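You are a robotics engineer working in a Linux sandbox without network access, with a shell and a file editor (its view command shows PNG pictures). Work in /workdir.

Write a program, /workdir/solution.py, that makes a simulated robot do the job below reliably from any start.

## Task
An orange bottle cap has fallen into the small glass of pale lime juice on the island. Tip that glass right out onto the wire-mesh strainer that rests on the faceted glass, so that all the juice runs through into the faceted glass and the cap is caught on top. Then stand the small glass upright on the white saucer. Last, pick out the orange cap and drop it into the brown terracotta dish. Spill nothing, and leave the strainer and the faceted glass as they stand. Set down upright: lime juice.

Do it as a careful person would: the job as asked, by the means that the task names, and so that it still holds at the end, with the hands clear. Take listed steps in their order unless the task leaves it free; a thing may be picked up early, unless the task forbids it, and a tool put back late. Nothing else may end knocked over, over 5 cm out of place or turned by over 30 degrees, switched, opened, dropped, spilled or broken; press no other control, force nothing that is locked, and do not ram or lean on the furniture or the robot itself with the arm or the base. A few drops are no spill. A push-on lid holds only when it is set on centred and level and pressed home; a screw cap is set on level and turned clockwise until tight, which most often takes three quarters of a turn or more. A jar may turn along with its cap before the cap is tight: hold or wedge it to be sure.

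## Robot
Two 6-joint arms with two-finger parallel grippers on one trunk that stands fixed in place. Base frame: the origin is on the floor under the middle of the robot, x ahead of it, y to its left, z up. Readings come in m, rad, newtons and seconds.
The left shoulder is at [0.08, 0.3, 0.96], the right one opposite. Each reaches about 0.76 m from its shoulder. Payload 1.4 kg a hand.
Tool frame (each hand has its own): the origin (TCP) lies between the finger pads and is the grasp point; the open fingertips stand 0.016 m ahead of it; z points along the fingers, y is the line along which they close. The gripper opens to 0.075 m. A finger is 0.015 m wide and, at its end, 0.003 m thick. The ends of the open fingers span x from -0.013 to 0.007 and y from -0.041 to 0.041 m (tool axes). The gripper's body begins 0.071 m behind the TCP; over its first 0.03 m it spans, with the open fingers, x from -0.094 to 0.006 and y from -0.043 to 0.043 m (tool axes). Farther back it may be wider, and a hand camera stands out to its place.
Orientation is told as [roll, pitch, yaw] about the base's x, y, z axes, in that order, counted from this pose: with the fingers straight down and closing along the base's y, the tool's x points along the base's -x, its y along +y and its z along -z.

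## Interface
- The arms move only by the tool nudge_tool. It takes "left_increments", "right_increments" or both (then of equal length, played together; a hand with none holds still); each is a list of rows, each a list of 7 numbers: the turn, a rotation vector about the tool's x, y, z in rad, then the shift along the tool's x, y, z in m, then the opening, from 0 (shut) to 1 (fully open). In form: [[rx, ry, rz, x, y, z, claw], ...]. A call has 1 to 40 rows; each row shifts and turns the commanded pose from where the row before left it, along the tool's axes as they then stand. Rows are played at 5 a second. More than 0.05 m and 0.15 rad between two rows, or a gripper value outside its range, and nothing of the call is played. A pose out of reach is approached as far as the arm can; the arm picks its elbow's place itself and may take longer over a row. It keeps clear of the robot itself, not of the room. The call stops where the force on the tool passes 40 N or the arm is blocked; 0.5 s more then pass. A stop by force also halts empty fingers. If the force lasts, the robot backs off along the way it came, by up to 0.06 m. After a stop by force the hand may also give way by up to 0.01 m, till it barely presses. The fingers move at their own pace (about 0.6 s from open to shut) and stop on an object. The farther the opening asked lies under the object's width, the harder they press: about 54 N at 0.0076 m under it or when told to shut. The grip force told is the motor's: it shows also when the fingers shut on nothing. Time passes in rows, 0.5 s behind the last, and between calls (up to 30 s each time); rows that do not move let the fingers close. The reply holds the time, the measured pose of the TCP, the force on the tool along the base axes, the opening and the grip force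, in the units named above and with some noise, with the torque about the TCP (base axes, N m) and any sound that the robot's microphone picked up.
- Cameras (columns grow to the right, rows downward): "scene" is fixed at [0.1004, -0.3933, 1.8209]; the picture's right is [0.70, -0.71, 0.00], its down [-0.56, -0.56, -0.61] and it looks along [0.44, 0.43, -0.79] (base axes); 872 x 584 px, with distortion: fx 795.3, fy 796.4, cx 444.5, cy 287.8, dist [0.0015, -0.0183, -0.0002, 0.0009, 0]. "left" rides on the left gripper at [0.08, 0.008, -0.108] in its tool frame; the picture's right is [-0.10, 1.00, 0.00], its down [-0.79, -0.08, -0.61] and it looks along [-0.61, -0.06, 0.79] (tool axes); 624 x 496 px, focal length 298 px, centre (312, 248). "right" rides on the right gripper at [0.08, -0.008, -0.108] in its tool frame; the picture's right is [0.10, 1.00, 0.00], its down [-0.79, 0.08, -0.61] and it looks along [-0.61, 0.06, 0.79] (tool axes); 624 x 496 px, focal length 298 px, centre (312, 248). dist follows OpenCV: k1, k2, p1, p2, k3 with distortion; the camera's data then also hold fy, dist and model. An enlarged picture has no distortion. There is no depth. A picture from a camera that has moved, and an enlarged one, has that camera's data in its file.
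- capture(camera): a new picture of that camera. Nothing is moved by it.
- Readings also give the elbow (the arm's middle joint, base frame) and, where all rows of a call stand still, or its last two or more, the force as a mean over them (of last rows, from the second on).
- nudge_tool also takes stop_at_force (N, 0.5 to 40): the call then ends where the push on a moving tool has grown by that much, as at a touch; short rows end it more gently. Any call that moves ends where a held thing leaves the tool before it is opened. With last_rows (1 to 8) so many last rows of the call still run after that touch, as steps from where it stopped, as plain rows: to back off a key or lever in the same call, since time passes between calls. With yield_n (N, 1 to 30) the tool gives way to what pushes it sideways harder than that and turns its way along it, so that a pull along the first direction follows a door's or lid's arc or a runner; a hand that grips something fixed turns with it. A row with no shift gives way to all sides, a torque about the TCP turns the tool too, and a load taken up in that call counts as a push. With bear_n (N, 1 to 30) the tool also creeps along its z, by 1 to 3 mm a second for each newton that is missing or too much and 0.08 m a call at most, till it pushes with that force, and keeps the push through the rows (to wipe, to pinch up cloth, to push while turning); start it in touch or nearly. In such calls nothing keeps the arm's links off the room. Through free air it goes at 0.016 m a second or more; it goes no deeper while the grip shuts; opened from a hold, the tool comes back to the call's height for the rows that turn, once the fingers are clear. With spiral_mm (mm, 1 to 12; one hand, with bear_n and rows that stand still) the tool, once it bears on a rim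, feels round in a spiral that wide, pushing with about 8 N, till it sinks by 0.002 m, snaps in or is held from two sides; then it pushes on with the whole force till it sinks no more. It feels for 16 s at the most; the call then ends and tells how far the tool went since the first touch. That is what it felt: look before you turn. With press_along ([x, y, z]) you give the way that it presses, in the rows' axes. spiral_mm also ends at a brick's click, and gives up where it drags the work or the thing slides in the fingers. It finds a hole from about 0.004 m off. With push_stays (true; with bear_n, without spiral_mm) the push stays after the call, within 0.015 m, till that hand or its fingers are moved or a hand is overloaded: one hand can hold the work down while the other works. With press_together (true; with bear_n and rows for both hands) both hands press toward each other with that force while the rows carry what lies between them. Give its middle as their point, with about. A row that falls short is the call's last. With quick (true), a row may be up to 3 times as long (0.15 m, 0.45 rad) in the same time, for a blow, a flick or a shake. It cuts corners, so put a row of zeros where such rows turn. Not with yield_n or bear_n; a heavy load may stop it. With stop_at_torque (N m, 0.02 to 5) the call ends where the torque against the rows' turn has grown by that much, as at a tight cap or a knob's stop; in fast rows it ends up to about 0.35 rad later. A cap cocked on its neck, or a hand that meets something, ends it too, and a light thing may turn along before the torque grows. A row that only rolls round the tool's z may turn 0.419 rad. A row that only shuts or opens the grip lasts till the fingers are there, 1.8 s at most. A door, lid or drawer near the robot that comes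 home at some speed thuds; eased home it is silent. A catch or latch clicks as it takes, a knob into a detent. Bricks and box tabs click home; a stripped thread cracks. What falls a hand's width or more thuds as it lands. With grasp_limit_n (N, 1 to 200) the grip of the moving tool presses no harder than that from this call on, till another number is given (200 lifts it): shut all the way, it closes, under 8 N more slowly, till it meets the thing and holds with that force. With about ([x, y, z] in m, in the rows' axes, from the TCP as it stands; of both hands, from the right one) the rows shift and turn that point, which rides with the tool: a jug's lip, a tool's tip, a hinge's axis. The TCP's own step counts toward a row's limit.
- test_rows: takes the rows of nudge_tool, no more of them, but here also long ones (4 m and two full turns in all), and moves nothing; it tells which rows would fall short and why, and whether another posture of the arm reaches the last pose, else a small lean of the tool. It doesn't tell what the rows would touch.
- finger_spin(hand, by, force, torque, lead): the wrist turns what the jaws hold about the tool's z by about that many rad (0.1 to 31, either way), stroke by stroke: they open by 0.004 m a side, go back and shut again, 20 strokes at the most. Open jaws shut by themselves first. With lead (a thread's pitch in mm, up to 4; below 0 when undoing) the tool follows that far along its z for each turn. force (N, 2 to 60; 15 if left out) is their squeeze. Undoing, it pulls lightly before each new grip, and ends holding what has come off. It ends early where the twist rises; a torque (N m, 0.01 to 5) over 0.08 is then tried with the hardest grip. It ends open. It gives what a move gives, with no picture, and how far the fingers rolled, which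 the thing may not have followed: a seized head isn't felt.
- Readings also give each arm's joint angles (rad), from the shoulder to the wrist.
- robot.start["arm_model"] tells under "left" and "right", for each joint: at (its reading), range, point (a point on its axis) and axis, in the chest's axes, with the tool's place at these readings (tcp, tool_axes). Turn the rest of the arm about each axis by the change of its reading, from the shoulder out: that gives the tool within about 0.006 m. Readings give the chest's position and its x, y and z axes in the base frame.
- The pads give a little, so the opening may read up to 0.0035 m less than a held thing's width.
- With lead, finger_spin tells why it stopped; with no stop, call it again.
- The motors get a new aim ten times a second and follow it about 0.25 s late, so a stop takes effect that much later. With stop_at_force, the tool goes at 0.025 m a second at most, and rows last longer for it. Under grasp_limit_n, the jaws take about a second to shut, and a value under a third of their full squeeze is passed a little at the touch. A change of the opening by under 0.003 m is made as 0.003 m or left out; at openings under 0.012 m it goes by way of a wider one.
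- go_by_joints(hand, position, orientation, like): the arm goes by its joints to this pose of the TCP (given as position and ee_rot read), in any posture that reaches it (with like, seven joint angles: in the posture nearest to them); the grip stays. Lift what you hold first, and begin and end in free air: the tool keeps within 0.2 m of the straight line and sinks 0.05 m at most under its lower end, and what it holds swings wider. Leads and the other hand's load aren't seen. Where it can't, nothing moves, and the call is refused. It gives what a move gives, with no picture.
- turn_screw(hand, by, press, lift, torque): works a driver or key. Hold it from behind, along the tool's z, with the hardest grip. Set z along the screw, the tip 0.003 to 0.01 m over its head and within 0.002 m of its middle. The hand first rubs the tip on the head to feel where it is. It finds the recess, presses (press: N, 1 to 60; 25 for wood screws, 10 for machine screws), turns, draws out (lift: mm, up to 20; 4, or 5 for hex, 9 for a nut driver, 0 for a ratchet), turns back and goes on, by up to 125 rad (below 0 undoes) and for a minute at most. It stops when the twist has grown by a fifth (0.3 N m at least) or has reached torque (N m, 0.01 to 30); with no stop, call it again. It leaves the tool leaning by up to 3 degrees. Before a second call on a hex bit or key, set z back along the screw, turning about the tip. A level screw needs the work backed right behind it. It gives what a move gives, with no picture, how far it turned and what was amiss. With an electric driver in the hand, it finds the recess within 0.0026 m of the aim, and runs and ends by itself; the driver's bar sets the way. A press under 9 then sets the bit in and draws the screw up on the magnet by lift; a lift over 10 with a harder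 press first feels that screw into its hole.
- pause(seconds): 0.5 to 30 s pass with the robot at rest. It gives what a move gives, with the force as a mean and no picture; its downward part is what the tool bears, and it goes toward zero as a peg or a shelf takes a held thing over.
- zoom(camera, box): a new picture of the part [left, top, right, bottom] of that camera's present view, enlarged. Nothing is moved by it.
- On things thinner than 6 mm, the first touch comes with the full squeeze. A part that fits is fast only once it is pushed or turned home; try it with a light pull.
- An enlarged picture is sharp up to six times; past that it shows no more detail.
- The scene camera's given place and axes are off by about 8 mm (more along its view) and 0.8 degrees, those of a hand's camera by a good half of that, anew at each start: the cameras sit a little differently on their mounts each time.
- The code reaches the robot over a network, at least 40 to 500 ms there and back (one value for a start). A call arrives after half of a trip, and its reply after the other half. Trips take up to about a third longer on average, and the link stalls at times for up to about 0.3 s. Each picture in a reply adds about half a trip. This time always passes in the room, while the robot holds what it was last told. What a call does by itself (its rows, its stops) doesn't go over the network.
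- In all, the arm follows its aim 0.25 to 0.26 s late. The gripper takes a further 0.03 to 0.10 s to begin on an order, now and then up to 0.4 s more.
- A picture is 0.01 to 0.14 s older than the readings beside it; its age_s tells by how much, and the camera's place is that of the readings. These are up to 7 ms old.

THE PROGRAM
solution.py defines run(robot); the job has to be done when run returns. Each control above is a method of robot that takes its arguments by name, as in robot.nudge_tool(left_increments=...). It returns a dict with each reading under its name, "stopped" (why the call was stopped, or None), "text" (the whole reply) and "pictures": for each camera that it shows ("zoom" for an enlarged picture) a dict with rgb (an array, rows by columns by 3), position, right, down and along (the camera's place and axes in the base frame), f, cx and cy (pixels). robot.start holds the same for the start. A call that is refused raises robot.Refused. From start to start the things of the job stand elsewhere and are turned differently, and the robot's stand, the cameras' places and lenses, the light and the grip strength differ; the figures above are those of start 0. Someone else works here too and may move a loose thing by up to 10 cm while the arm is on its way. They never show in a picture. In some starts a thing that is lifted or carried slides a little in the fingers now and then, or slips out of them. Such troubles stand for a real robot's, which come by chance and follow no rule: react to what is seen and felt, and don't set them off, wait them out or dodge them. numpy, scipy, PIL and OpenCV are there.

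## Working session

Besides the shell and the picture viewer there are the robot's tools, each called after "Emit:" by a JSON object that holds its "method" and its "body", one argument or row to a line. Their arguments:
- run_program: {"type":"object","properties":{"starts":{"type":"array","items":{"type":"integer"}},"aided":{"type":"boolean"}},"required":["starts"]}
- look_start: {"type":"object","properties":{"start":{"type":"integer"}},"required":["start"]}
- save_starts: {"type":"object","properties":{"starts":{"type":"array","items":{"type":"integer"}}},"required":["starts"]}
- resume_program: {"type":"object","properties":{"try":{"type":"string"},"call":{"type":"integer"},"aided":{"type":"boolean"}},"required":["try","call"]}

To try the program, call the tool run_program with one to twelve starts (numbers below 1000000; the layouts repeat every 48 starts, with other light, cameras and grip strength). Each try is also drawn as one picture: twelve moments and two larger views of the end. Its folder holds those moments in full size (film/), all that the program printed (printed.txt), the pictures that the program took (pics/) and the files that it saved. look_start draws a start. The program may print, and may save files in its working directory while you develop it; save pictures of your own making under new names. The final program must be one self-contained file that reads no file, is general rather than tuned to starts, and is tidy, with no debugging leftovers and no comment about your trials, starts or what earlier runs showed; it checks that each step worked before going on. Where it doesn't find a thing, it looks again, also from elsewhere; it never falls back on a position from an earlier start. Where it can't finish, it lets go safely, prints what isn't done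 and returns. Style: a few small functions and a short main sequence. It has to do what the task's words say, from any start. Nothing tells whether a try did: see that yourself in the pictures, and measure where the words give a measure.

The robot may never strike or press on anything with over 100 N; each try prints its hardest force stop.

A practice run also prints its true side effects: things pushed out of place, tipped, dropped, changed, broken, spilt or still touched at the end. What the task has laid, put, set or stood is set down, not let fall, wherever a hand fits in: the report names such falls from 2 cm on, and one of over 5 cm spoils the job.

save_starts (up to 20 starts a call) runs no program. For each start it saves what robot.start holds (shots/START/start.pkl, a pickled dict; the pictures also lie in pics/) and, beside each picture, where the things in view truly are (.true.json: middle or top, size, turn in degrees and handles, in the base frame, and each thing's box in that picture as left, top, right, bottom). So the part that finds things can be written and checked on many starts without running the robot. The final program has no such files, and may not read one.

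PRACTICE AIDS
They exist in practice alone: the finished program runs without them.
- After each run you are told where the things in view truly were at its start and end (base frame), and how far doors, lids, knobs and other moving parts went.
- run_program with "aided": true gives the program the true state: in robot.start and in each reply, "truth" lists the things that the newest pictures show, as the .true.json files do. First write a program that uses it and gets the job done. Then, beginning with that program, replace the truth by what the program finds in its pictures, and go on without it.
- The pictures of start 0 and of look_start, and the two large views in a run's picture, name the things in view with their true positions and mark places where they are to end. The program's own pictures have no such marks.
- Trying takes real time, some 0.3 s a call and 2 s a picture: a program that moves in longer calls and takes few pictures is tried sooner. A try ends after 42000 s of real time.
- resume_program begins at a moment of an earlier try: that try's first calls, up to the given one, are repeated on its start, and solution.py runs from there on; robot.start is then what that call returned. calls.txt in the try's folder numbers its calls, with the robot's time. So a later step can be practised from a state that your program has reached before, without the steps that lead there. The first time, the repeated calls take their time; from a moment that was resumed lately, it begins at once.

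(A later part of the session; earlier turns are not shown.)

Emit:
{"method": "run_program", "body": {
  "starts": [1187,1188,1189,1190,1191,1192,1193,1194,1195,1196,1197,1198]
}}

```text
start 1187: the program ran to its end; ended at 561 s after 260 calls; force stops 0; side effects: none; picture: runs/091_start1187/film.png
truly, at the start (base frame, m): lime juice glass middle [0.43, -0.24, 0.96], turned -88.0 degrees; faceted glass middle [0.517, -0.099, 0.969], turned 166.0 degrees; salt saucer top [0.579, -0.3, 0.93], turned 118.0 degrees; bottle cap middle [0.43, -0.24, 0.942], turned -88.0 degrees; terracotta dish middle [0.536, 0.227, 0.943], turned 43.0 degrees; saucer middle [0.579, -0.3, 0.934], turned 118.0 degrees; top left island unit drawer middle [0.574, 0.544, 0.786], slid to 0.0 (shut 0.0, open 0.475); pint glass middle [0.709, 0.468, 0.999], turned -88.0 degrees
truly, at the end (base frame, m): lime juice glass middle [0.583, -0.3, 0.966], turned -83.0 degrees; faceted glass middle [0.517, -0.099, 0.969], turned 166.0 degrees; salt saucer top [0.579, -0.3, 0.93], turned 118.0 degrees; bottle cap middle [0.559, 0.23, 0.946], turned -149.0 degrees; terracotta dish middle [0.541, 0.225, 0.943], turned 42.0 degrees
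truly, parts that move: top left island unit drawer slides from 0 (shut) to 475 (open) mm: 0 at the start, 0 to 0 on the way, 0 at the end; right middle island unit door turns from 0 (shut) to 108 (open) degrees: 0 at the start, 0 to 0 on the way, 0 at the end
Trouble: the glass slid down in the fingers.
Trouble: the glass slid down in the fingers.
Trouble: stopped in row 5 (right hand): the held thing left the tool; the commanded pose is now the measured one.
Trouble: the fingers missed the cap.

start 1188: the program ran to its end; ended at 310 s after 178 calls; force stops 0; side effects: none; picture: runs/091_start1188/film.png
truly, at the start (base frame, m): lime juice glass middle [0.441, -0.3, 0.946], turned -96.0 degrees; faceted glass middle [0.45, -0.129, 0.955], turned 40.0 degrees; salt saucer top [0.627, -0.266, 0.917], turned -84.0 degrees; terracotta dish middle [0.545, 0.025, 0.93], turned 58.0 degrees; right island unit drawer middle [0.565, -0.696, 0.774], slid to 0.0 (shut 0.0, open 0.475); top left island unit drawer middle [0.693, 0.457, 0.773], slid to 0.0 (shut 0.0, open 0.475)
truly, at the end (base frame, m): lime juice glass middle [0.625, -0.267, 0.953], turned -96.0 degrees; faceted glass middle [0.45, -0.129, 0.955], turned 40.0 degrees; salt saucer top [0.627, -0.266, 0.917], turned -84.0 degrees; bottle cap middle [0.563, 0.033, 0.932], turned -171.0 degrees; terracotta dish middle [0.545, 0.025, 0.93], turned 58.0 degrees
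truly, parts that move: right island unit drawer slides from 0 (shut) to 475 (open) mm: 0 at the start, 0 to 0 on the way, 0 at the end; top left island unit drawer slides from 0 (shut) to 475 (open) mm: 0 at the start, 0 to 0 on the way, 0 at the end; right middle island unit door turns from 0 (shut) to 108 (open) degrees: 0 at the start, 0 to 0 on the way, 0 at the end
Trouble: the glass slid down in the fingers.

start 1189: the program ran to its end; ended at 339 s after 195 calls; force stops 0; side effects: none; picture: runs/091_start1189/film.png
truly, at the start (base frame, m): lime juice glass middle [0.521, -0.231, 0.954], turned -86.0 degrees; faceted glass middle [0.57, 0.025, 0.963], turned -119.0 degrees; salt saucer top [0.651, -0.195, 0.924], turned -88.0 degrees; bottle cap middle [0.521, -0.231, 0.936], turned -86.0 degrees; terracotta dish middle [0.484, 0.215, 0.937], turned -57.0 degrees; saucer middle [0.651, -0.195, 0.928], turned -88.0 degrees; tea strainer middle [0.619, 0.025, 1.009], turned -179.0 degrees; top left island unit drawer middle [0.637, 0.558, 0.78], slid to 0.0 (shut 0.0, open 0.475); right middle island unit door middle [0.486, -0.177, 0.51], turned to 0.0 degrees (shut 0.0, open 108.0)
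truly, at the end (base frame, m): lime juice glass middle [0.65, -0.195, 0.96], turned -90.0 degrees; faceted glass middle [0.57, 0.025, 0.963], turned -117.0 degrees; salt saucer top [0.651, -0.195, 0.924], turned -88.0 degrees; bottle cap middle [0.487, 0.233, 0.94], turned 60.0 degrees; terracotta dish middle [0.484, 0.215, 0.937], turned -57.0 degrees
truly, parts that move: top left island unit drawer slides from 0 (shut) to 475 (open) mm: 0 at the start, 0 to 0 on the way, 0 at the end; right middle island unit door turns from 0 (shut) to 108 (open) degrees: 0 at the start, 0 to 0 on the way, 0 at the end

start 1190: the program ran to its end; ended at 476 s after 262 calls; force stops 0; side effects: none; picture: runs/091_start1190/film.png
truly, at the start (base frame, m): lime juice glass middle [0.527, -0.052, 0.958], turned -93.0 degrees; faceted glass middle [0.543, 0.248, 0.967], turned 177.0 degrees; salt saucer top [0.669, -0.182, 0.928], turned -114.0 degrees; bottle cap middle [0.527, -0.052, 0.94], turned -93.0 degrees; terracotta dish middle [0.58, 0.391, 0.942], turned 170.0 degrees; tea strainer middle [0.565, 0.205, 1.014], turned 117.0 degrees; saucer middle [0.669, -0.182, 0.932], turned -114.0 degrees; right island unit drawer middle [0.676, -0.439, 0.785], slid to 0.0 (shut 0.0, open 0.475); left middle island unit door middle [0.513, 0.294, 0.515], turned to 0.0 degrees (shut 0.0, open 108.0)
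truly, at the end (base frame, m): lime juice glass middle [0.667, -0.176, 0.964], turned -116.0 degrees; faceted glass middle [0.543, 0.248, 0.967], turned 177.0 degrees; salt saucer top [0.669, -0.182, 0.928], turned -114.0 degrees; bottle cap middle [0.581, 0.39, 0.944], turned -48.0 degrees; terracotta dish middle [0.58, 0.391, 0.942], turned 170.0 degrees
truly, parts that move: right island unit drawer slides from 0 (shut) to 475 (open) mm: 0 at the start, 0 to 0 on the way, 0 at the end; left middle island unit door turns from 0 (shut) to 108 (open) degrees: 0 at the start, 0 to 0 on the way, 0 at the end; right middle island unit door turns from 0 (shut) to 108 (open) degrees: 0 at the start, 0 to 0 on the way, 0 at the end

start 1191: the program ran to its end; ended at 309 s after 162 calls; force stops 0; side effects: none; picture: runs/091_start1191/film.png
truly, at the start (base frame, m): lime juice glass middle [0.546, -0.235, 0.95], turned -87.0 degrees; faceted glass middle [0.631, -0.018, 0.959], turned 155.0 degrees; salt saucer top [0.729, -0.244, 0.921], turned -2.0 degrees; bottle cap middle [0.546, -0.235, 0.932], turned -87.0 degrees; terracotta dish middle [0.581, 0.218, 0.934], turned -160.0 degrees; saucer middle [0.729, -0.244, 0.924], turned -2.0 degrees; tea strainer middle [0.635, -0.066, 1.006], turned 95.0 degrees; right middle island unit door middle [0.512, -0.181, 0.507], turned to 0.0 degrees (shut 0.0, open 108.0)
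truly, at the end (base frame, m): lime juice glass middle [0.741, -0.246, 0.957], turned -91.0 degrees; faceted glass middle [0.631, -0.018, 0.959], turned 155.0 degrees; salt saucer top [0.729, -0.244, 0.921], turned -2.0 degrees; bottle cap middle [0.6, 0.218, 0.937], turned -126.0 degrees; terracotta dish middle [0.581, 0.218, 0.934], turned -160.0 degrees
truly, parts that move: right middle island unit door turns from 0 (shut) to 108 (open) degrees: 0 at the start, 0 to 0 on the way, 0 at the end; top left island unit drawer slides from 0 (shut) to 475 (open) mm: 0 at the start, 0 to 0 on the way, 0 at the end

start 1192: the program ran to its end; ended at 310 s after 153 calls; force stops 0; side effects: none; picture: runs/091_start1192/film.png
truly, at the start (base frame, m): lime juice glass middle [0.535, -0.131, 0.964], turned -94.0 degrees; faceted glass middle [0.576, 0.08, 0.973], turned -161.0 degrees; salt saucer top [0.663, -0.207, 0.934], turned 171.0 degrees; terracotta dish middle [0.523, 0.245, 0.948], turned 151.0 degrees; saucer middle [0.663, -0.207, 0.938], turned 171.0 degrees; tea strainer middle [0.612, 0.048, 1.019], turned 138.0 degrees; right island unit drawer middle [0.675, -0.522, 0.791], slid to 0.0 (shut 0.0, open 0.475); left middle island unit door middle [0.528, 0.214, 0.52], turned to 0.0 degrees (shut 0.0, open 108.0)
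truly, at the end (base frame, m): lime juice glass middle [0.663, -0.206, 0.97], turned -103.0 degrees; faceted glass middle [0.576, 0.08, 0.973], turned -161.0 degrees; salt saucer top [0.663, -0.207, 0.934], turned 171.0 degrees; bottle cap middle [0.536, 0.26, 0.95], turned -138.0 degrees; terracotta dish middle [0.523, 0.245, 0.948], turned 151.0 degrees
truly, parts that move: right island unit drawer slides from 0 (shut) to 475 (open) mm: 0 at the start, 0 to 0 on the way, 0 at the end; left middle island unit door turns from 0 (shut) to 108 (open) degrees: 0 at the start, 0 to 0 on the way, 0 at the end; right middle island unit door turns from 0 (shut) to 108 (open) degrees: 0 at the start, 0 to 0 on the way, 0 at the end

start 1193: the program ran to its end; ended at 302 s after 161 calls; force stops 0; side effects: none; picture: runs/091_start1193/film.png
truly, at the start (base frame, m): lime juice glass middle [0.542, -0.271, 0.95], turned -88.0 degrees; faceted glass middle [0.622, -0.045, 0.959], turned 11.0 degrees; salt saucer top [0.691, -0.364, 0.92], turned -19.0 degrees; terracotta dish middle [0.627, 0.159, 0.933], turned -96.0 degrees; saucer middle [0.691, -0.364, 0.924], turned -19.0 degrees; tea strainer middle [0.59, -0.009, 1.005], turned -49.0 degrees; right middle island unit door middle [0.508, -0.217, 0.506], turned to 0.0 degrees (shut 0.0, open 108.0); top left island unit drawer middle [0.68, 0.514, 0.776], slid to 0.0 (shut 0.0, open 0.475)
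truly, at the end (base frame, m): lime juice glass middle [0.69, -0.364, 0.956], turned -102.0 degrees; faceted glass middle [0.622, -0.045, 0.959], turned 11.0 degrees; salt saucer top [0.691, -0.364, 0.92], turned -19.0 degrees; bottle cap middle [0.611, 0.147, 0.936], turned -143.0 degrees; terracotta dish middle [0.627, 0.159, 0.933], turned -96.0 degrees
truly, parts that move: right middle island unit door turns from 0 (shut) to 108 (open) degrees: 0 at the start, 0 to 0 on the way, 0 at the end; top left island unit drawer slides from 0 (shut) to 475 (open) mm: 0 at the start, 0 to 0 on the way, 0 at the end; right island unit drawer slides from 0 (shut) to 475 (open) mm: 0 at the start, 0 to 0 on the way, 0 at the end

start 1194: the program ran to its end; ended at 430 s after 201 calls; force stops 0; side effects: none; picture: runs/091_start1194/film.png
truly, at the start (base frame, m): lime juice glass middle [0.556, -0.183, 0.954], turned -90.0 degrees; faceted glass middle [0.525, 0.102, 0.963], turned -152.0 degrees; salt saucer top [0.699, -0.256, 0.924], turned 95.0 degrees; terracotta dish middle [0.529, 0.3, 0.937], turned -168.0 degrees; saucer middle [0.699, -0.256, 0.928], turned 95.0 degrees; tea strainer middle [0.566, 0.076, 1.009], turned 148.0 degrees; right island unit drawer middle [0.726, -0.562, 0.781], slid to 0.0 (shut 0.0, open 0.475); right middle island unit door middle [0.525, -0.127, 0.51], turned to 0.0 degrees (shut 0.0, open 108.0)
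truly, at the end (base frame, m): lime juice glass middle [0.698, -0.256, 0.96], turned -102.0 degrees; faceted glass middle [0.525, 0.102, 0.963], turned -152.0 degrees; salt saucer top [0.699, -0.256, 0.924], turned 95.0 degrees; bottle cap middle [0.533, 0.295, 0.94], turned 3.0 degrees; terracotta dish middle [0.529, 0.3, 0.937], turned -168.0 degrees
truly, parts that move: right island unit drawer slides from 0 (shut) to 475 (open) mm: 0 at the start, 0 to 0 on the way, 0 at the end; right middle island unit door turns from 0 (shut) to 108 (open) degrees: 0 at the start, 0 to 0 on the way, 0 at the end; top left island unit drawer slides from 0 (shut) to 475 (open) mm: 0 at the start, 0 to 0 on the way, 0 at the end

start 1195: the program ran to its end; ended at 381 s after 179 calls; force stops 0; side effects: none; picture: runs/091_start1195/film.png
truly, at the start (base frame, m): lime juice glass middle [0.556, -0.198, 0.947], turned -89.0 degrees; faceted glass middle [0.68, 0.01, 0.956], turned 156.0 degrees; salt saucer top [0.713, -0.307, 0.917], turned -141.0 degrees; terracotta dish middle [0.534, 0.312, 0.931], turned 52.0 degrees; saucer middle [0.713, -0.307, 0.921], turned -141.0 degrees; tea strainer middle [0.685, -0.038, 1.002], turned 96.0 degrees; right middle island unit door middle [0.524, -0.143, 0.503], turned to 0.0 degrees (shut 0.0, open 108.0); left middle island unit door middle [0.519, 0.146, 0.503], turned to 0.0 degrees (shut 0.0, open 108.0); top left island unit drawer middle [0.709, 0.585, 0.773], slid to 0.0 (shut 0.0, open 0.475); right island unit drawer middle [0.73, -0.575, 0.774], slid to 0.0 (shut 0.0, open 0.475)
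truly, at the end (base frame, m): lime juice glass middle [0.715, -0.307, 0.953], turned -102.0 degrees; faceted glass middle [0.68, 0.01, 0.956], turned 156.0 degrees; salt saucer top [0.713, -0.307, 0.917], turned -141.0 degrees; bottle cap middle [0.535, 0.315, 0.933], turned -136.0 degrees; terracotta dish middle [0.534, 0.312, 0.931], turned 52.0 degrees
truly, parts that move: right middle island unit door turns from 0 (shut) to 108 (open) degrees: 0 at the start, 0 to 0 on the way, 0 at the end; left middle island unit door turns from 0 (shut) to 108 (open) degrees: 0 at the start, 0 to 0 on the way, 0 at the end; top left island unit drawer slides from 0 (shut) to 475 (open) mm: 0 at the start, 0 to 0 on the way, 0 at the end; right island unit drawer slides from 0 (shut) to 475 (open) mm: 0 at the start, 0 to 0 on the way, 0 at the end

start 1196: the program ran to its end; ended at 489 s after 232 calls; force stops 0; side effects: none; picture: runs/091_start1196/film.png
truly, at the start (base frame, m): lime juice glass middle [0.501, -0.258, 0.949], turned -128.0 degrees; faceted glass middle [0.65, -0.08, 0.958], turned -164.0 degrees; salt saucer top [0.555, -0.459, 0.919], turned -100.0 degrees; bottle cap middle [0.501, -0.258, 0.931], turned -128.0 degrees; terracotta dish middle [0.811, 0.132, 0.932], turned 40.0 degrees; saucer middle [0.555, -0.459, 0.923], turned -100.0 degrees; sponge middle [0.344, -0.847, 0.929]; lime half middle [0.502, -0.783, 0.943], turned -48.0 degrees; lime half middle [0.549, -0.748, 0.943], turned -128.0 degrees
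truly, at the end (base frame, m): lime juice glass middle [0.558, -0.459, 0.955], turned -136.0 degrees; faceted glass middle [0.65, -0.08, 0.958], turned -164.0 degrees; salt saucer top [0.555, -0.459, 0.919], turned -100.0 degrees; bottle cap middle [0.814, 0.138, 0.935], turned -12.0 degrees; terracotta dish middle [0.811, 0.132, 0.932], turned 40.0 degrees; sponge middle [0.344, -0.847, 0.929]; saucer middle [0.555, -0.459, 0.923], turned -100.0 degrees; lime half middle [0.502, -0.783, 0.943], turned -48.0 degrees
truly, parts that move: right middle island unit door turns from 0 (shut) to 108 (open) degrees: 0 at the start, 0 to 0 on the way, 0 at the end; right island unit drawer slides from 0 (shut) to 475 (open) mm: 0 at the start, 0 to 0 on the way, 0 at the end
Trouble: stopped in row 28 (left hand): the held thing left the tool; the commanded pose is now the measured one.

start 1197: the program ran to its end; ended at 421 s after 207 calls; force stops 0; side effects: none; picture: runs/091_start1197/film.png
truly, at the start (base frame, m): lime juice glass middle [0.446, -0.213, 0.955], turned -87.0 degrees; faceted glass middle [0.48, -0.033, 0.964], turned -29.0 degrees; salt saucer top [0.63, -0.259, 0.925], turned 170.0 degrees; bottle cap middle [0.446, -0.213, 0.937], turned -87.0 degrees; terracotta dish middle [0.53, 0.253, 0.939], turned 22.0 degrees; saucer middle [0.63, -0.259, 0.929], turned 170.0 degrees; right island unit drawer middle [0.633, -0.583, 0.782], slid to 0.0 (shut 0.0, open 0.475); tea strainer middle [0.48, 0.016, 1.01], turned -89.0 degrees; top left island unit drawer middle [0.571, 0.575, 0.782], slid to 0.0 (shut 0.0, open 0.475); right middle island unit door middle [0.412, -0.159, 0.511], turned to 0.0 degrees (shut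 0.0, open 108.0)
truly, at the end (base frame, m): lime juice glass middle [0.629, -0.26, 0.961], turned -96.0 degrees; faceted glass middle [0.48, -0.033, 0.964], turned -29.0 degrees; salt saucer top [0.63, -0.259, 0.925], turned 170.0 degrees; bottle cap middle [0.529, 0.248, 0.941], turned -10.0 degrees; terracotta dish middle [0.53, 0.253, 0.939], turned 22.0 degrees
truly, parts that move: right island unit drawer slides from 0 (shut) to 475 (open) mm: 0 at the start, 0 to 0 on the way, 0 at the end; top left island unit drawer slides from 0 (shut) to 475 (open) mm: 0 at the start, 0 to 0 on the way, 0 at the end; right middle island unit door turns from 0 (shut) to 108 (open) degrees: 0 at the start, 0 to 0 on the way, 0 at the end

start 1198: the program ran to its end; ended at 296 s after 152 calls; force stops 0; side effects: none; picture: runs/091_start1198/film.png
truly, at the start (base frame, m): lime juice glass middle [0.574, -0.262, 0.946], turned -86.0 degrees; faceted glass middle [0.529, -0.081, 0.955], turned -104.0 degrees; salt saucer top [0.735, -0.302, 0.917], turned -155.0 degrees; terracotta dish middle [0.599, 0.273, 0.93], turned 87.0 degrees; tea strainer middle [0.575, -0.068, 1.002], turned -164.0 degrees; saucer middle [0.735, -0.302, 0.92], turned -155.0 degrees; right middle island unit door middle [0.538, -0.209, 0.503], turned to 0.0 degrees (shut 0.0, open 108.0)
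truly, at the end (base frame, m): lime juice glass middle [0.735, -0.303, 0.953], turned -89.0 degrees; faceted glass middle [0.529, -0.081, 0.955], turned -104.0 degrees; salt saucer top [0.735, -0.302, 0.917], turned -155.0 degrees; bottle cap middle [0.605, 0.277, 0.933], turned 118.0 degrees; terracotta dish middle [0.599, 0.273, 0.93], turned 87.0 degrees
truly, parts that move: right middle island unit door turns from 0 (shut) to 108 (open) degrees: 0 at the start, 0 to 0 on the way, 0 at the end; top left island unit drawer slides from 0 (shut) to 475 (open) mm: 0 at the start, 0 to 0 on the way, 0 at the end
```

```bash
cd /workdir/dev; cat ends.py; ls ../runs/091_start1187/film; cat ../runs/091*/printed.txt | grep -c "Not done"
```

```text
import sys,glob,json,os,numpy as np
from PIL import Image,ImageDraw
P=json.loads(sys.argv[2]); T=[]
for s,pts in P.items():
    f=sorted(glob.glob(f'/workdir/runs/{sys.argv[1]}_start{s}/pics/*_scene.png'))[-1]; d=json.load(open(f[:-4]+'.json')); im=Image.open(f).convert('RGB')
    for p in pts:
        v=np.array(p)-d['position']; z=v@d['along']; u,w=d['cx']+d['f']*(v@d['right'])/z,d['cy']+d['f']*(v@d['down'])/z; r=0.085*d['f']/z
        t=im.crop((int(u-r),int(w-r),int(u+r),int(w+r))).resize((175,175),Image.LANCZOS); ImageDraw.Draw(t).text((3,3),s,fill='blue'); T.append(t)
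M=Image.new('RGB',(9*175,(len(T)+8)//9*175))
for i,t in enumerate(T): M.paste(t,(i%9*175,i//9*175))
M.save('/workdir/dev/ends_%s.png'%sys.argv[1])
00_0s.png
01_38s.png
02_84s.png
03_131s.png
04_181s.png
05_265s.png
06_328s.png
07_396s.png
08_401s.png
09_470s.png
10_512s.png
11_561s.png
0
```

View /workdir/runs/091_start1196/film.png

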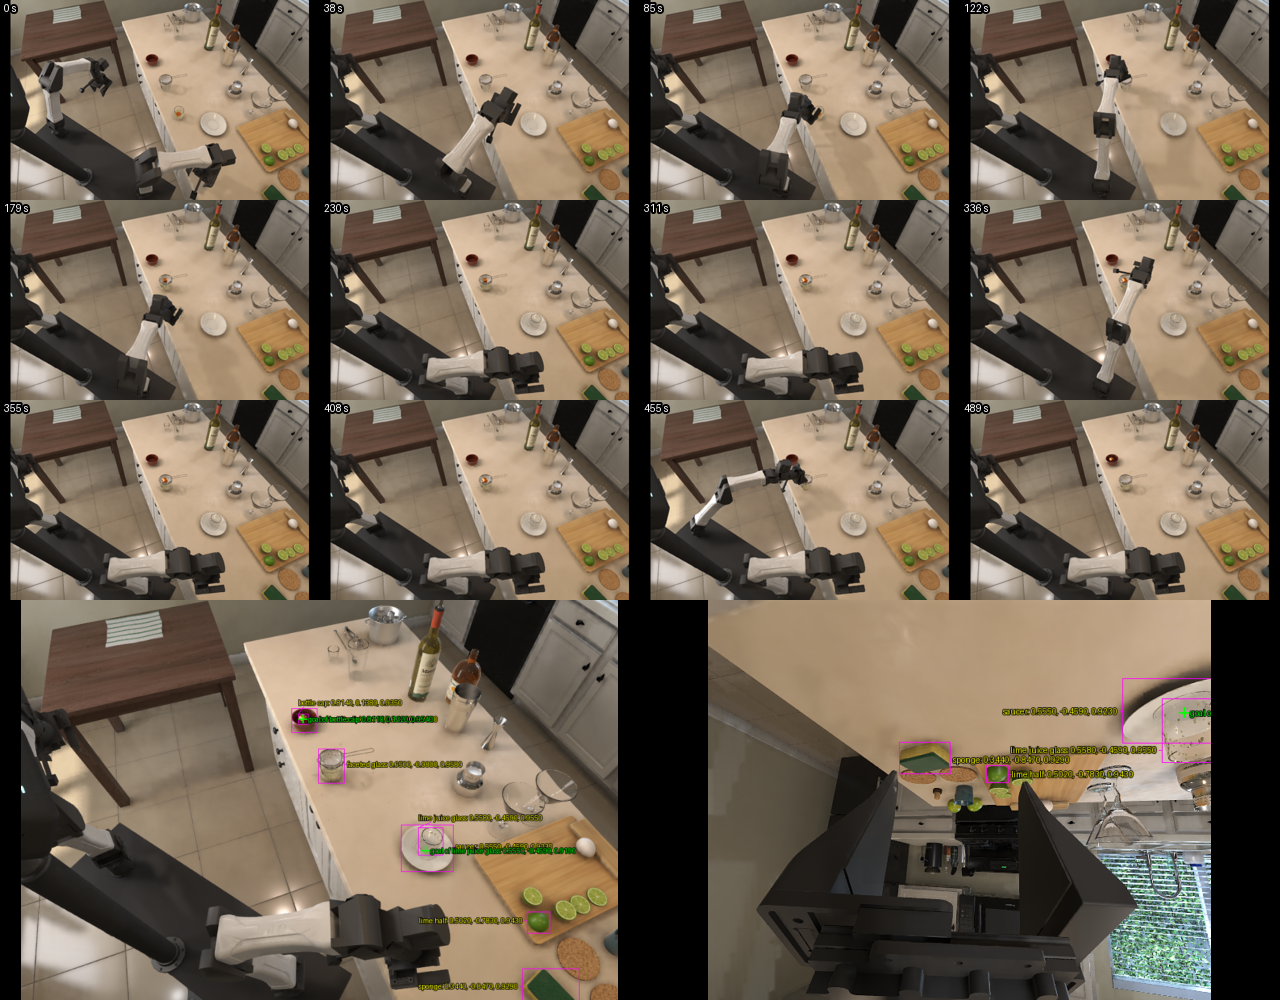

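```bash
cd /workdir/dev; python3 ends.py 091 '{"1187":[[0.583,-0.3,0.95],[0.517,-0.099,0.98],[0.541,0.225,0.943]],"1188":[[0.625,-0.267,0.94],[0.45,-0.129,0.97],[0.545,0.025,0.93]],"1189":[[0.65,-0.195,0.95],[0.57,0.025,0.975],[0.484,0.215,0.937]],"1190":[[0.667,-0.176,0.95],[0.543,0.248,0.98],[0.58,0.391,0.942]],"1191":[[0.735,-0.246,0.945],[0.631,-0.018,0.97],[0.581,0.218,0.934]],"1192":[[0.663,-0.206,0.96],[0.576,0.08,0.985],[0.523,0.245,0.948]],"1193":[[0.69,-0.364,0.945],[0.622,-0.045,0.97],[0.627,0.159,0.933]],"1194":[[0.698,-0.256,0.95],[0.525,0.102,0.975],[0.529,0.3,0.937]],"1195":[[0.715,-0.307,0.94],[0.68,0.01,0.97],[0.534,0.312,0.931]],"1196":[[0.558,-0.459,0.945],[0.65,-0.08,0.97],[0.811,0.132,0.932]],"1197":[[0.629,-0.26,0.95],[0.48,-0.033,0.975],[0.53,0.253,0.939]],"1198":[[0.735,-0.303,0.94],[0.529,-0.081,0.97],[0.599,0.273,0.93]]}'; for s in 1187 1196; do echo == $s; grep -n -i "left the tool\|stopped" ../runs/091_start$s/calls.txt | cut -c1-200; tail -3 ../runs/091_start$s/calls.txt | cut -c1-150; ls ../runs/091_start$s/pics | tail -3; done; cmp sol.py ../solution.py && echo same
```

```text
== 1187
258 558.9 s capture
259 559.6 s capture
260 560.2 s zoom
291_scene.png
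292_zoom.json
292_zoom.png
== 1196
230 487.5 s capture
231 487.9 s capture
232 488.3 s zoom
264_scene.png
265_zoom.json
265_zoom.png
same
```

View /workdir/dev/ends_091.png

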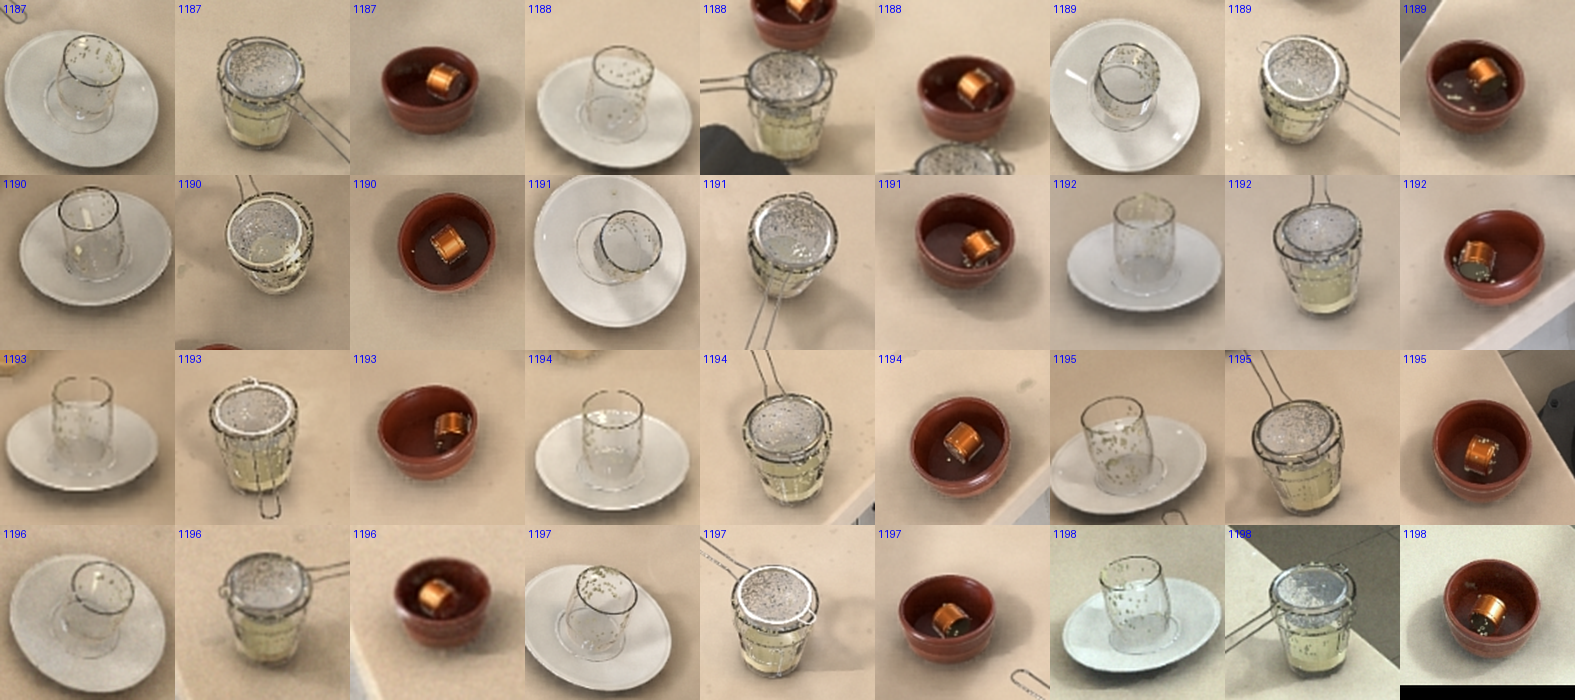

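View /workdir/runs/091_start1187/film.png

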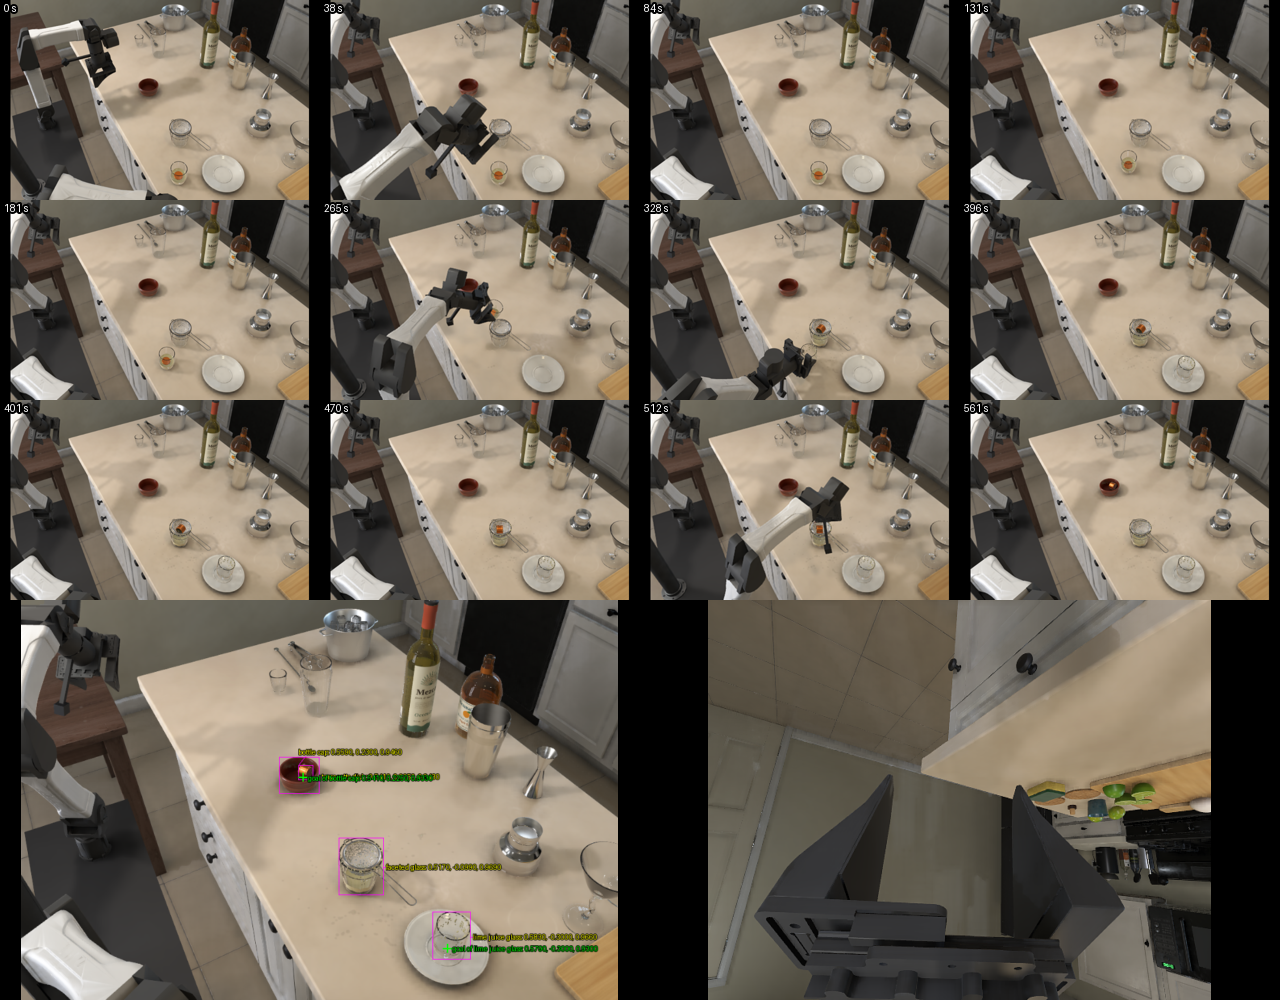

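```bash
cd /workdir/runs; awk '$2>300 && $2<530 {printf "%s:%d%s ", $1,$2,substr($4,1,1)}' 091_start1187/calls.txt; echo; grep -n pause 091_start1187/calls.txt; echo; awk '$2>440 {printf "%s:%d%s ", $1,$2,substr($4,1,1)}' 091_start1196/calls.txt
```

```text
142:300n 143:304p 144:305n 145:313n 146:321n 147:324n 148:326n 149:326c 150:327z 151:328c 152:330n 153:332n 154:333n 155:335n 156:339n 157:343n 158:344c 159:345z 160:350n 161:351n 162:353n 163:353c 164:354z 165:356n 166:358n 167:359n 168:360n 169:362n 170:364n 171:365n 172:366n 173:374n 174:376n 175:377n 176:378c 177:378z 178:381n 179:382n 180:383n 181:384n 182:386n 183:388n 184:393n 185:394c 186:395z 187:395c 188:396z 189:397c 190:398c 191:398z 192:399z 193:399c 194:400z 195:401c 196:401z 197:410n 198:411n 199:412n 200:413c 201:413z 202:423n 203:425n 204:426n 205:427c 206:427z 207:440n 208:442n 209:442c 210:443z 211:445n 212:446n 213:448n 214:449n 215:453n 216:455p 217:456n 218:459n 219:461n 220:467n 221:468n 222:469c 223:469c 224:470z 225:471z 226:471c 227:472z 228:473c 229:473z 230:482n 231:483n 232:483c 233:484z 234:493n 235:496n 236:496c 237:497z 238:511n 239:513n 240:513c 241:514z 242:516n 243:518n 244:519n 245:521n 246:523n 247:525n 
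52:52 120.3 s pause
78:78 167.9 s pause
104:104 215.3 s pause
143:143 304.2 s pause
216:216 455.2 s pause

206:440n 207:441n 208:442n 209:444n 210:444c 211:445z 212:446n 213:447n 214:448n 215:449n 216:451n 217:452n 218:453n 219:454n 220:457n 221:459n 222:461n 223:471n 224:472p 225:474n 226:476n 227:478n 228:486n 229:487n 230:487c 231:487c 232:488z 
```

Emit:
{"method": "run_program", "body": {
  "starts": [1199,1200,1201,1202,1203,1204,1205,1206,1207,1208,1209,1210]
}}

```text
start 1199: the program ran to its end; ended at 351 s after 174 calls; force stops 0; side effects: none; picture: runs/092_start1199/film.png
truly, at the start (base frame, m): lime juice glass middle [0.454, -0.272, 0.95], turned -96.0 degrees; faceted glass middle [0.524, -0.127, 0.959], turned -177.0 degrees; salt saucer top [0.601, -0.348, 0.92], turned 56.0 degrees; terracotta dish middle [0.545, 0.114, 0.933], turned 173.0 degrees; right island unit drawer middle [0.581, -0.667, 0.777], slid to 0.0 (shut 0.0, open 0.475); saucer middle [0.601, -0.348, 0.924], turned 56.0 degrees
truly, at the end (base frame, m): lime juice glass middle [0.6, -0.348, 0.956], turned -103.0 degrees; faceted glass middle [0.524, -0.127, 0.959], turned -177.0 degrees; salt saucer top [0.601, -0.348, 0.92], turned 56.0 degrees; bottle cap middle [0.529, 0.101, 0.936], turned 45.0 degrees; terracotta dish middle [0.545, 0.114, 0.933], turned 173.0 degrees
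truly, parts that move: right island unit drawer slides from 0 (shut) to 475 (open) mm: 0 at the start, 0 to 0 on the way, 0 at the end; right middle island unit door turns from 0 (shut) to 108 (open) degrees: 0 at the start, 0 to 0 on the way, 0 at the end

start 1200: the program ran to its end; ended at 294 s after 158 calls; force stops 0; side effects: none; picture: runs/092_start1200/film.png
truly, at the start (base frame, m): lime juice glass middle [0.51, -0.292, 0.952], turned -95.0 degrees; faceted glass middle [0.495, -0.098, 0.961], turned 80.0 degrees; salt saucer top [0.676, -0.229, 0.922], turned -148.0 degrees; bottle cap middle [0.51, -0.292, 0.934], turned -95.0 degrees; terracotta dish middle [0.557, 0.186, 0.936], turned 131.0 degrees; tea strainer middle [0.45, -0.114, 1.008], turned 20.0 degrees; saucer middle [0.676, -0.229, 0.926], turned -148.0 degrees; top left island unit drawer middle [0.748, 0.47, 0.779], slid to 0.0 (shut 0.0, open 0.475); right middle island unit door middle [0.485, -0.233, 0.509], turned to 0.0 degrees (shut 0.0, open 108.0)
truly, at the end (base frame, m): lime juice glass middle [0.675, -0.229, 0.958], turned -90.0 degrees; faceted glass middle [0.495, -0.098, 0.961], turned 80.0 degrees; bottle cap middle [0.566, 0.2, 0.934], turned 16.0 degrees; terracotta dish middle [0.557, 0.186, 0.936], turned 131.0 degrees
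truly, parts that move: top left island unit drawer slides from 0 (shut) to 475 (open) mm: 0 at the start, 0 to 0 on the way, 0 at the end; right middle island unit door turns from 0 (shut) to 108 (open) degrees: 0 at the start, 0 to 0 on the way, 0 at the end

start 1201: the program ran to its end; ended at 325 s after 153 calls; force stops 0; side effects: none; picture: runs/092_start1201/film.png
truly, at the start (base frame, m): lime juice glass middle [0.538, -0.262, 0.96], turned -90.0 degrees; faceted glass middle [0.601, -0.04, 0.969], turned -68.0 degrees; salt saucer top [0.717, -0.362, 0.93], turned -86.0 degrees; terracotta dish middle [0.645, 0.131, 0.943], turned -96.0 degrees; saucer middle [0.717, -0.362, 0.934], turned -86.0 degrees; right middle island unit door middle [0.507, -0.205, 0.516], turned to 0.0 degrees (shut 0.0, open 108.0); tea strainer middle [0.631, -0.002, 1.015], turned -128.0 degrees
truly, at the end (base frame, m): lime juice glass middle [0.719, -0.362, 0.966], turned -101.0 degrees; faceted glass middle [0.601, -0.04, 0.969], turned -68.0 degrees; salt saucer top [0.717, -0.362, 0.93], turned -86.0 degrees; bottle cap middle [0.65, 0.123, 0.946], turned -92.0 degrees; terracotta dish middle [0.645, 0.131, 0.943], turned -96.0 degrees
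truly, parts that move: right middle island unit door turns from 0 (shut) to 108 (open) degrees: 0 at the start, 0 to 0 on the way, 0 at the end; right island unit drawer slides from 0 (shut) to 475 (open) mm: 0 at the start, 0 to 0 on the way, 0 at the end; top left island unit drawer slides from 0 (shut) to 475 (open) mm: 0 at the start, 0 to 0 on the way, 0 at the end

start 1202: the program ran to its end; ended at 268 s after 150 calls; force stops 0; side effects: none; picture: runs/092_start1202/film.png
truly, at the start (base frame, m): lime juice glass middle [0.527, -0.22, 0.957], turned -89.0 degrees; faceted glass middle [0.657, -0.013, 0.966], turned -64.0 degrees; salt saucer top [0.694, -0.176, 0.928], turned -88.0 degrees; bottle cap middle [0.527, -0.22, 0.939], turned -89.0 degrees; terracotta dish middle [0.514, 0.2, 0.941], turned 175.0 degrees; saucer middle [0.694, -0.176, 0.931], turned -88.0 degrees; right middle island unit door middle [0.494, -0.165, 0.514], turned to 0.0 degrees (shut 0.0, open 108.0); left middle island unit door middle [0.487, 0.123, 0.514], turned to 0.0 degrees (shut 0.0, open 108.0)
truly, at the end (base frame, m): lime juice glass middle [0.694, -0.176, 0.964], turned -87.0 degrees; faceted glass middle [0.657, -0.013, 0.966], turned -64.0 degrees; bottle cap middle [0.499, 0.195, 0.943], turned 33.0 degrees; terracotta dish middle [0.514, 0.2, 0.941], turned 175.0 degrees
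truly, parts that move: right middle island unit door turns from 0 (shut) to 108 (open) degrees: 0 at the start, 0 to 0 on the way, 0 at the end; left middle island unit door turns from 0 (shut) to 108 (open) degrees: 0 at the start, 0 to 0 on the way, 0 at the end; top left island unit drawer slides from 0 (shut) to 475 (open) mm: 0 at the start, 0 to 0 on the way, 0 at the end

start 1203: the program ran to its end; ended at 403 s after 220 calls; force stops 0; side effects: none; picture: runs/092_start1203/film.png
truly, at the start (base frame, m): lime juice glass middle [0.49, -0.249, 0.96], turned -85.0 degrees; faceted glass middle [0.493, -0.134, 0.969], turned -33.0 degrees; salt saucer top [0.664, -0.144, 0.93], turned 175.0 degrees; bottle cap middle [0.49, -0.249, 0.942], turned -85.0 degrees; terracotta dish middle [0.559, 0.127, 0.944], turned 146.0 degrees; tea strainer middle [0.496, -0.086, 1.015], turned -93.0 degrees; saucer middle [0.664, -0.144, 0.934], turned 175.0 degrees; right middle island unit door middle [0.454, -0.196, 0.516], turned to 0.0 degrees (shut 0.0, open 108.0); top left island unit drawer middle [0.59, 0.543, 0.786], slid to 0.0 (shut 0.0, open 0.475)
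truly, at the end (base frame, m): lime juice glass middle [0.666, -0.144, 0.966], turned -62.0 degrees; faceted glass middle [0.493, -0.134, 0.969], turned -33.0 degrees; salt saucer top [0.664, -0.144, 0.93], turned 175.0 degrees; bottle cap middle [0.546, 0.121, 0.946], turned -139.0 degrees; terracotta dish middle [0.559, 0.127, 0.944], turned 146.0 degrees
truly, parts that move: right middle island unit door turns from 0 (shut) to 108 (open) degrees: 0 at the start, 0 to 0 on the way, 0 at the end; top left island unit drawer slides from 0 (shut) to 475 (open) mm: 0 at the start, 0 to 0 on the way, 0 at the end
Trouble: stopped in row 5 (right hand): the held thing left the tool; the commanded pose is now the measured one.
Trouble: the glass slid down in the fingers.

start 1204: the program ran to its end; ended at 345 s after 170 calls; force stops 0; side effects: none; picture: runs/092_start1204/film.png
truly, at the start (base frame, m): lime juice glass middle [0.463, -0.22, 0.962], turned -91.0 degrees; faceted glass middle [0.429, 0.024, 0.971], turned -100.0 degrees; salt saucer top [0.607, -0.333, 0.933], turned 6.0 degrees; bottle cap middle [0.463, -0.22, 0.944], turned -91.0 degrees; terracotta dish middle [0.437, 0.164, 0.946], turned -61.0 degrees; saucer middle [0.607, -0.333, 0.936], turned 6.0 degrees; tea strainer middle [0.474, 0.041, 1.018], turned -160.0 degrees; right middle island unit door middle [0.433, -0.163, 0.519], turned to 0.0 degrees (shut 0.0, open 108.0); left middle island unit door middle [0.44, 0.125, 0.519], turned to 0.0 degrees (shut 0.0, open 108.0); top left island unit drawer middle [0.649, 0.556, 0.789], slid to 0.0 (shut 0.0, open 0.475)
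truly, at the end (base frame, m): lime juice glass middle [0.606, -0.334, 0.969], turned -108.0 degrees; faceted glass middle [0.429, 0.024, 0.971], turned -100.0 degrees; salt saucer top [0.607, -0.333, 0.933], turned 6.0 degrees; bottle cap middle [0.445, 0.165, 0.949], turned 24.0 degrees; terracotta dish middle [0.437, 0.164, 0.946], turned -61.0 degrees
truly, parts that move: right middle island unit door turns from 0 (shut) to 108 (open) degrees: 0 at the start, 0 to 0 on the way, 0 at the end; left middle island unit door turns from 0 (shut) to 108 (open) degrees: 0 at the start, 0 to 0 on the way, 0 at the end; top left island unit drawer slides from 0 (shut) to 475 (open) mm: 0 at the start, 0 to 0 on the way, 0 at the end

start 1205: the program ran to its end; ended at 302 s after 167 calls; force stops 0; side effects: none; picture: runs/092_start1205/film.png
truly, at the start (base frame, m): lime juice glass middle [0.438, -0.275, 0.96], turned -95.0 degrees; faceted glass middle [0.451, 0.036, 0.969], turned 130.0 degrees; salt saucer top [0.592, -0.351, 0.93], turned 98.0 degrees; bottle cap middle [0.438, -0.275, 0.941], turned -95.0 degrees; terracotta dish middle [0.451, 0.223, 0.943], turned 6.0 degrees; tea strainer middle [0.434, -0.01, 1.015], turned 70.0 degrees; saucer middle [0.592, -0.351, 0.934], turned 98.0 degrees
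truly, at the end (base frame, m): lime juice glass middle [0.593, -0.352, 0.966], turned -104.0 degrees; faceted glass middle [0.451, 0.036, 0.969], turned 130.0 degrees; bottle cap middle [0.443, 0.212, 0.946], turned 50.0 degrees; terracotta dish middle [0.451, 0.223, 0.943], turned 6.0 degrees
truly, parts that move: right middle island unit door turns from 0 (shut) to 108 (open) degrees: 0 at the start, 0 to 0 on the way, 0 at the end; top left island unit drawer slides from 0 (shut) to 475 (open) mm: 0 at the start, 0 to 0 on the way, 0 at the end

start 1206: the program ran to its end; ended at 335 s after 175 calls; force stops 0; side effects: none; picture: runs/092_start1206/film.png
truly, at the start (base frame, m): lime juice glass middle [0.447, -0.291, 0.964], turned -88.0 degrees; faceted glass middle [0.415, -0.159, 0.973], turned -143.0 degrees; salt saucer top [0.625, -0.424, 0.935], turned -2.0 degrees; bottle cap middle [0.447, -0.291, 0.946], turned -88.0 degrees; terracotta dish middle [0.545, 0.096, 0.948], turned 128.0 degrees; tea strainer middle [0.459, -0.179, 1.02], turned 157.0 degrees; saucer middle [0.625, -0.424, 0.938], turned -2.0 degrees; top left island unit drawer middle [0.594, 0.493, 0.791], slid to 0.0 (shut 0.0, open 0.475); pint glass middle [0.729, 0.416, 1.003], turned -88.0 degrees
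truly, at the end (base frame, m): lime juice glass middle [0.624, -0.426, 0.971], turned -126.0 degrees; faceted glass middle [0.415, -0.159, 0.973], turned -143.0 degrees; salt saucer top [0.625, -0.424, 0.935], turned -2.0 degrees; bottle cap middle [0.561, 0.109, 0.95], turned 39.0 degrees; terracotta dish middle [0.545, 0.096, 0.948], turned 128.0 degrees; tea strainer middle [0.46, -0.174, 1.02], turned 157.0 degrees
truly, parts that move: top left island unit drawer slides from 0 (shut) to 475 (open) mm: 0 at the start, 0 to 0 on the way, 0 at the end; right middle island unit door turns from 0 (shut) to 108 (open) degrees: 0 at the start, 0 to 0 on the way, 0 at the end

start 1207: the program ran to its end; ended at 283 s after 160 calls; force stops 0; side effects: none; picture: runs/092_start1207/film.png
truly, at the start (base frame, m): lime juice glass middle [0.556, -0.275, 0.955], turned -88.0 degrees; faceted glass middle [0.571, -0.023, 0.964], turned -132.0 degrees; salt saucer top [0.683, -0.237, 0.925], turned 99.0 degrees; bottle cap middle [0.556, -0.275, 0.937], turned -88.0 degrees; terracotta dish middle [0.618, 0.17, 0.939], turned -73.0 degrees; saucer middle [0.683, -0.237, 0.929], turned 99.0 degrees; tea strainer middle [0.618, -0.034, 1.01], turned 168.0 degrees; top left island unit drawer middle [0.701, 0.51, 0.781], slid to 0.0 (shut 0.0, open 0.475); right middle island unit door middle [0.523, -0.22, 0.511], turned to 0.0 degrees (shut 0.0, open 108.0)
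truly, at the end (base frame, m): lime juice glass middle [0.682, -0.236, 0.961], turned -86.0 degrees; faceted glass middle [0.571, -0.023, 0.964], turned -132.0 degrees; bottle cap middle [0.597, 0.172, 0.941], turned -143.0 degrees; terracotta dish middle [0.615, 0.172, 0.939], turned -77.0 degrees
truly, parts that move: top left island unit drawer slides from 0 (shut) to 475 (open) mm: 0 at the start, 0 to 0 on the way, 0 at the end; right middle island unit door turns from 0 (shut) to 108 (open) degrees: 0 at the start, 0 to 0 on the way, 0 at the end

start 1208: the program ran to its end; ended at 357 s after 179 calls; force stops 0; side effects: none; picture: runs/092_start1208/film.png
truly, at the start (base frame, m): lime juice glass middle [0.534, -0.251, 0.953], turned -90.0 degrees; faceted glass middle [0.608, -0.048, 0.962], turned -8.0 degrees; salt saucer top [0.706, -0.238, 0.923], turned -92.0 degrees; bottle cap middle [0.534, -0.251, 0.936], turned -90.0 degrees; terracotta dish middle [0.614, 0.23, 0.937], turned 76.0 degrees; saucer middle [0.706, -0.238, 0.927], turned -92.0 degrees; tea strainer middle [0.59, -0.003, 1.008], turned -69.0 degrees; right middle island unit door middle [0.503, -0.196, 0.509], turned to 0.0 degrees (shut 0.0, open 108.0)
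truly, at the end (base frame, m): lime juice glass middle [0.706, -0.24, 0.959], turned -89.0 degrees; faceted glass middle [0.608, -0.048, 0.962], turned -8.0 degrees; bottle cap middle [0.603, 0.246, 0.935], turned 105.0 degrees; terracotta dish middle [0.614, 0.23, 0.937], turned 76.0 degrees
truly, parts that move: right middle island unit door turns from 0 (shut) to 108 (open) degrees: 0 at the start, 0 to 0 on the way, 0 at the end; top left island unit drawer slides from 0 (shut) to 475 (open) mm: 0 at the start, 0 to 0 on the way, 0 at the end

start 1209: the program ran to its end; ended at 433 s after 228 calls; force stops 0; side effects: none; picture: runs/092_start1209/film.png
truly, at the start (base frame, m): lime juice glass middle [0.532, -0.257, 0.958], turned -90.0 degrees; faceted glass middle [0.564, -0.164, 0.967], turned -82.0 degrees; salt saucer top [0.702, -0.33, 0.929], turned 92.0 degrees; terracotta dish middle [0.633, 0.253, 0.942], turned 30.0 degrees; tea strainer middle [0.603, -0.134, 1.014], turned -143.0 degrees; saucer middle [0.702, -0.33, 0.932], turned 92.0 degrees; right middle island unit door middle [0.5, -0.201, 0.515], turned to 0.0 degrees (shut 0.0, open 108.0)
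truly, at the end (base frame, m): lime juice glass middle [0.702, -0.33, 0.965], turned -112.0 degrees; faceted glass middle [0.564, -0.164, 0.967], turned -82.0 degrees; salt saucer top [0.702, -0.33, 0.929], turned 92.0 degrees; bottle cap middle [0.652, 0.247, 0.944], turned 162.0 degrees; terracotta dish middle [0.633, 0.253, 0.942], turned 30.0 degrees
truly, parts that move: right middle island unit door turns from 0 (shut) to 108 (open) degrees: 0 at the start, 0 to 0 on the way, 0 at the end

start 1210: the program ran to its end; ended at 306 s after 163 calls; force stops 0; side effects: none; picture: runs/092_start1210/film.png
truly, at the start (base frame, m): lime juice glass middle [0.573, -0.271, 0.964], turned -88.0 degrees; faceted glass middle [0.529, -0.035, 0.973], turned -119.0 degrees; salt saucer top [0.745, -0.223, 0.934], turned 134.0 degrees; terracotta dish middle [0.642, 0.201, 0.948], turned 178.0 degrees; tea strainer middle [0.577, -0.035, 1.019], turned -179.0 degrees; saucer middle [0.745, -0.223, 0.938], turned 134.0 degrees; right middle island unit door middle [0.54, -0.216, 0.52], turned to 0.0 degrees (shut 0.0, open 108.0)
truly, at the end (base frame, m): lime juice glass middle [0.742, -0.224, 0.97], turned -103.0 degrees; faceted glass middle [0.529, -0.035, 0.973], turned -119.0 degrees; salt saucer top [0.745, -0.223, 0.934], turned 134.0 degrees; bottle cap middle [0.633, 0.191, 0.95], turned -164.0 degrees; terracotta dish middle [0.642, 0.201, 0.948], turned 178.0 degrees
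truly, parts that move: right middle island unit door turns from 0 (shut) to 108 (open) degrees: 0 at the start, 0 to 0 on the way, 0 at the end; right island unit drawer slides from 0 (shut) to 475 (open) mm: 0 at the start, 0 to 0 on the way, 0 at the end; top left island unit drawer slides from 0 (shut) to 475 (open) mm: 0 at the start, 0 to 0 on the way, 0 at the end
```

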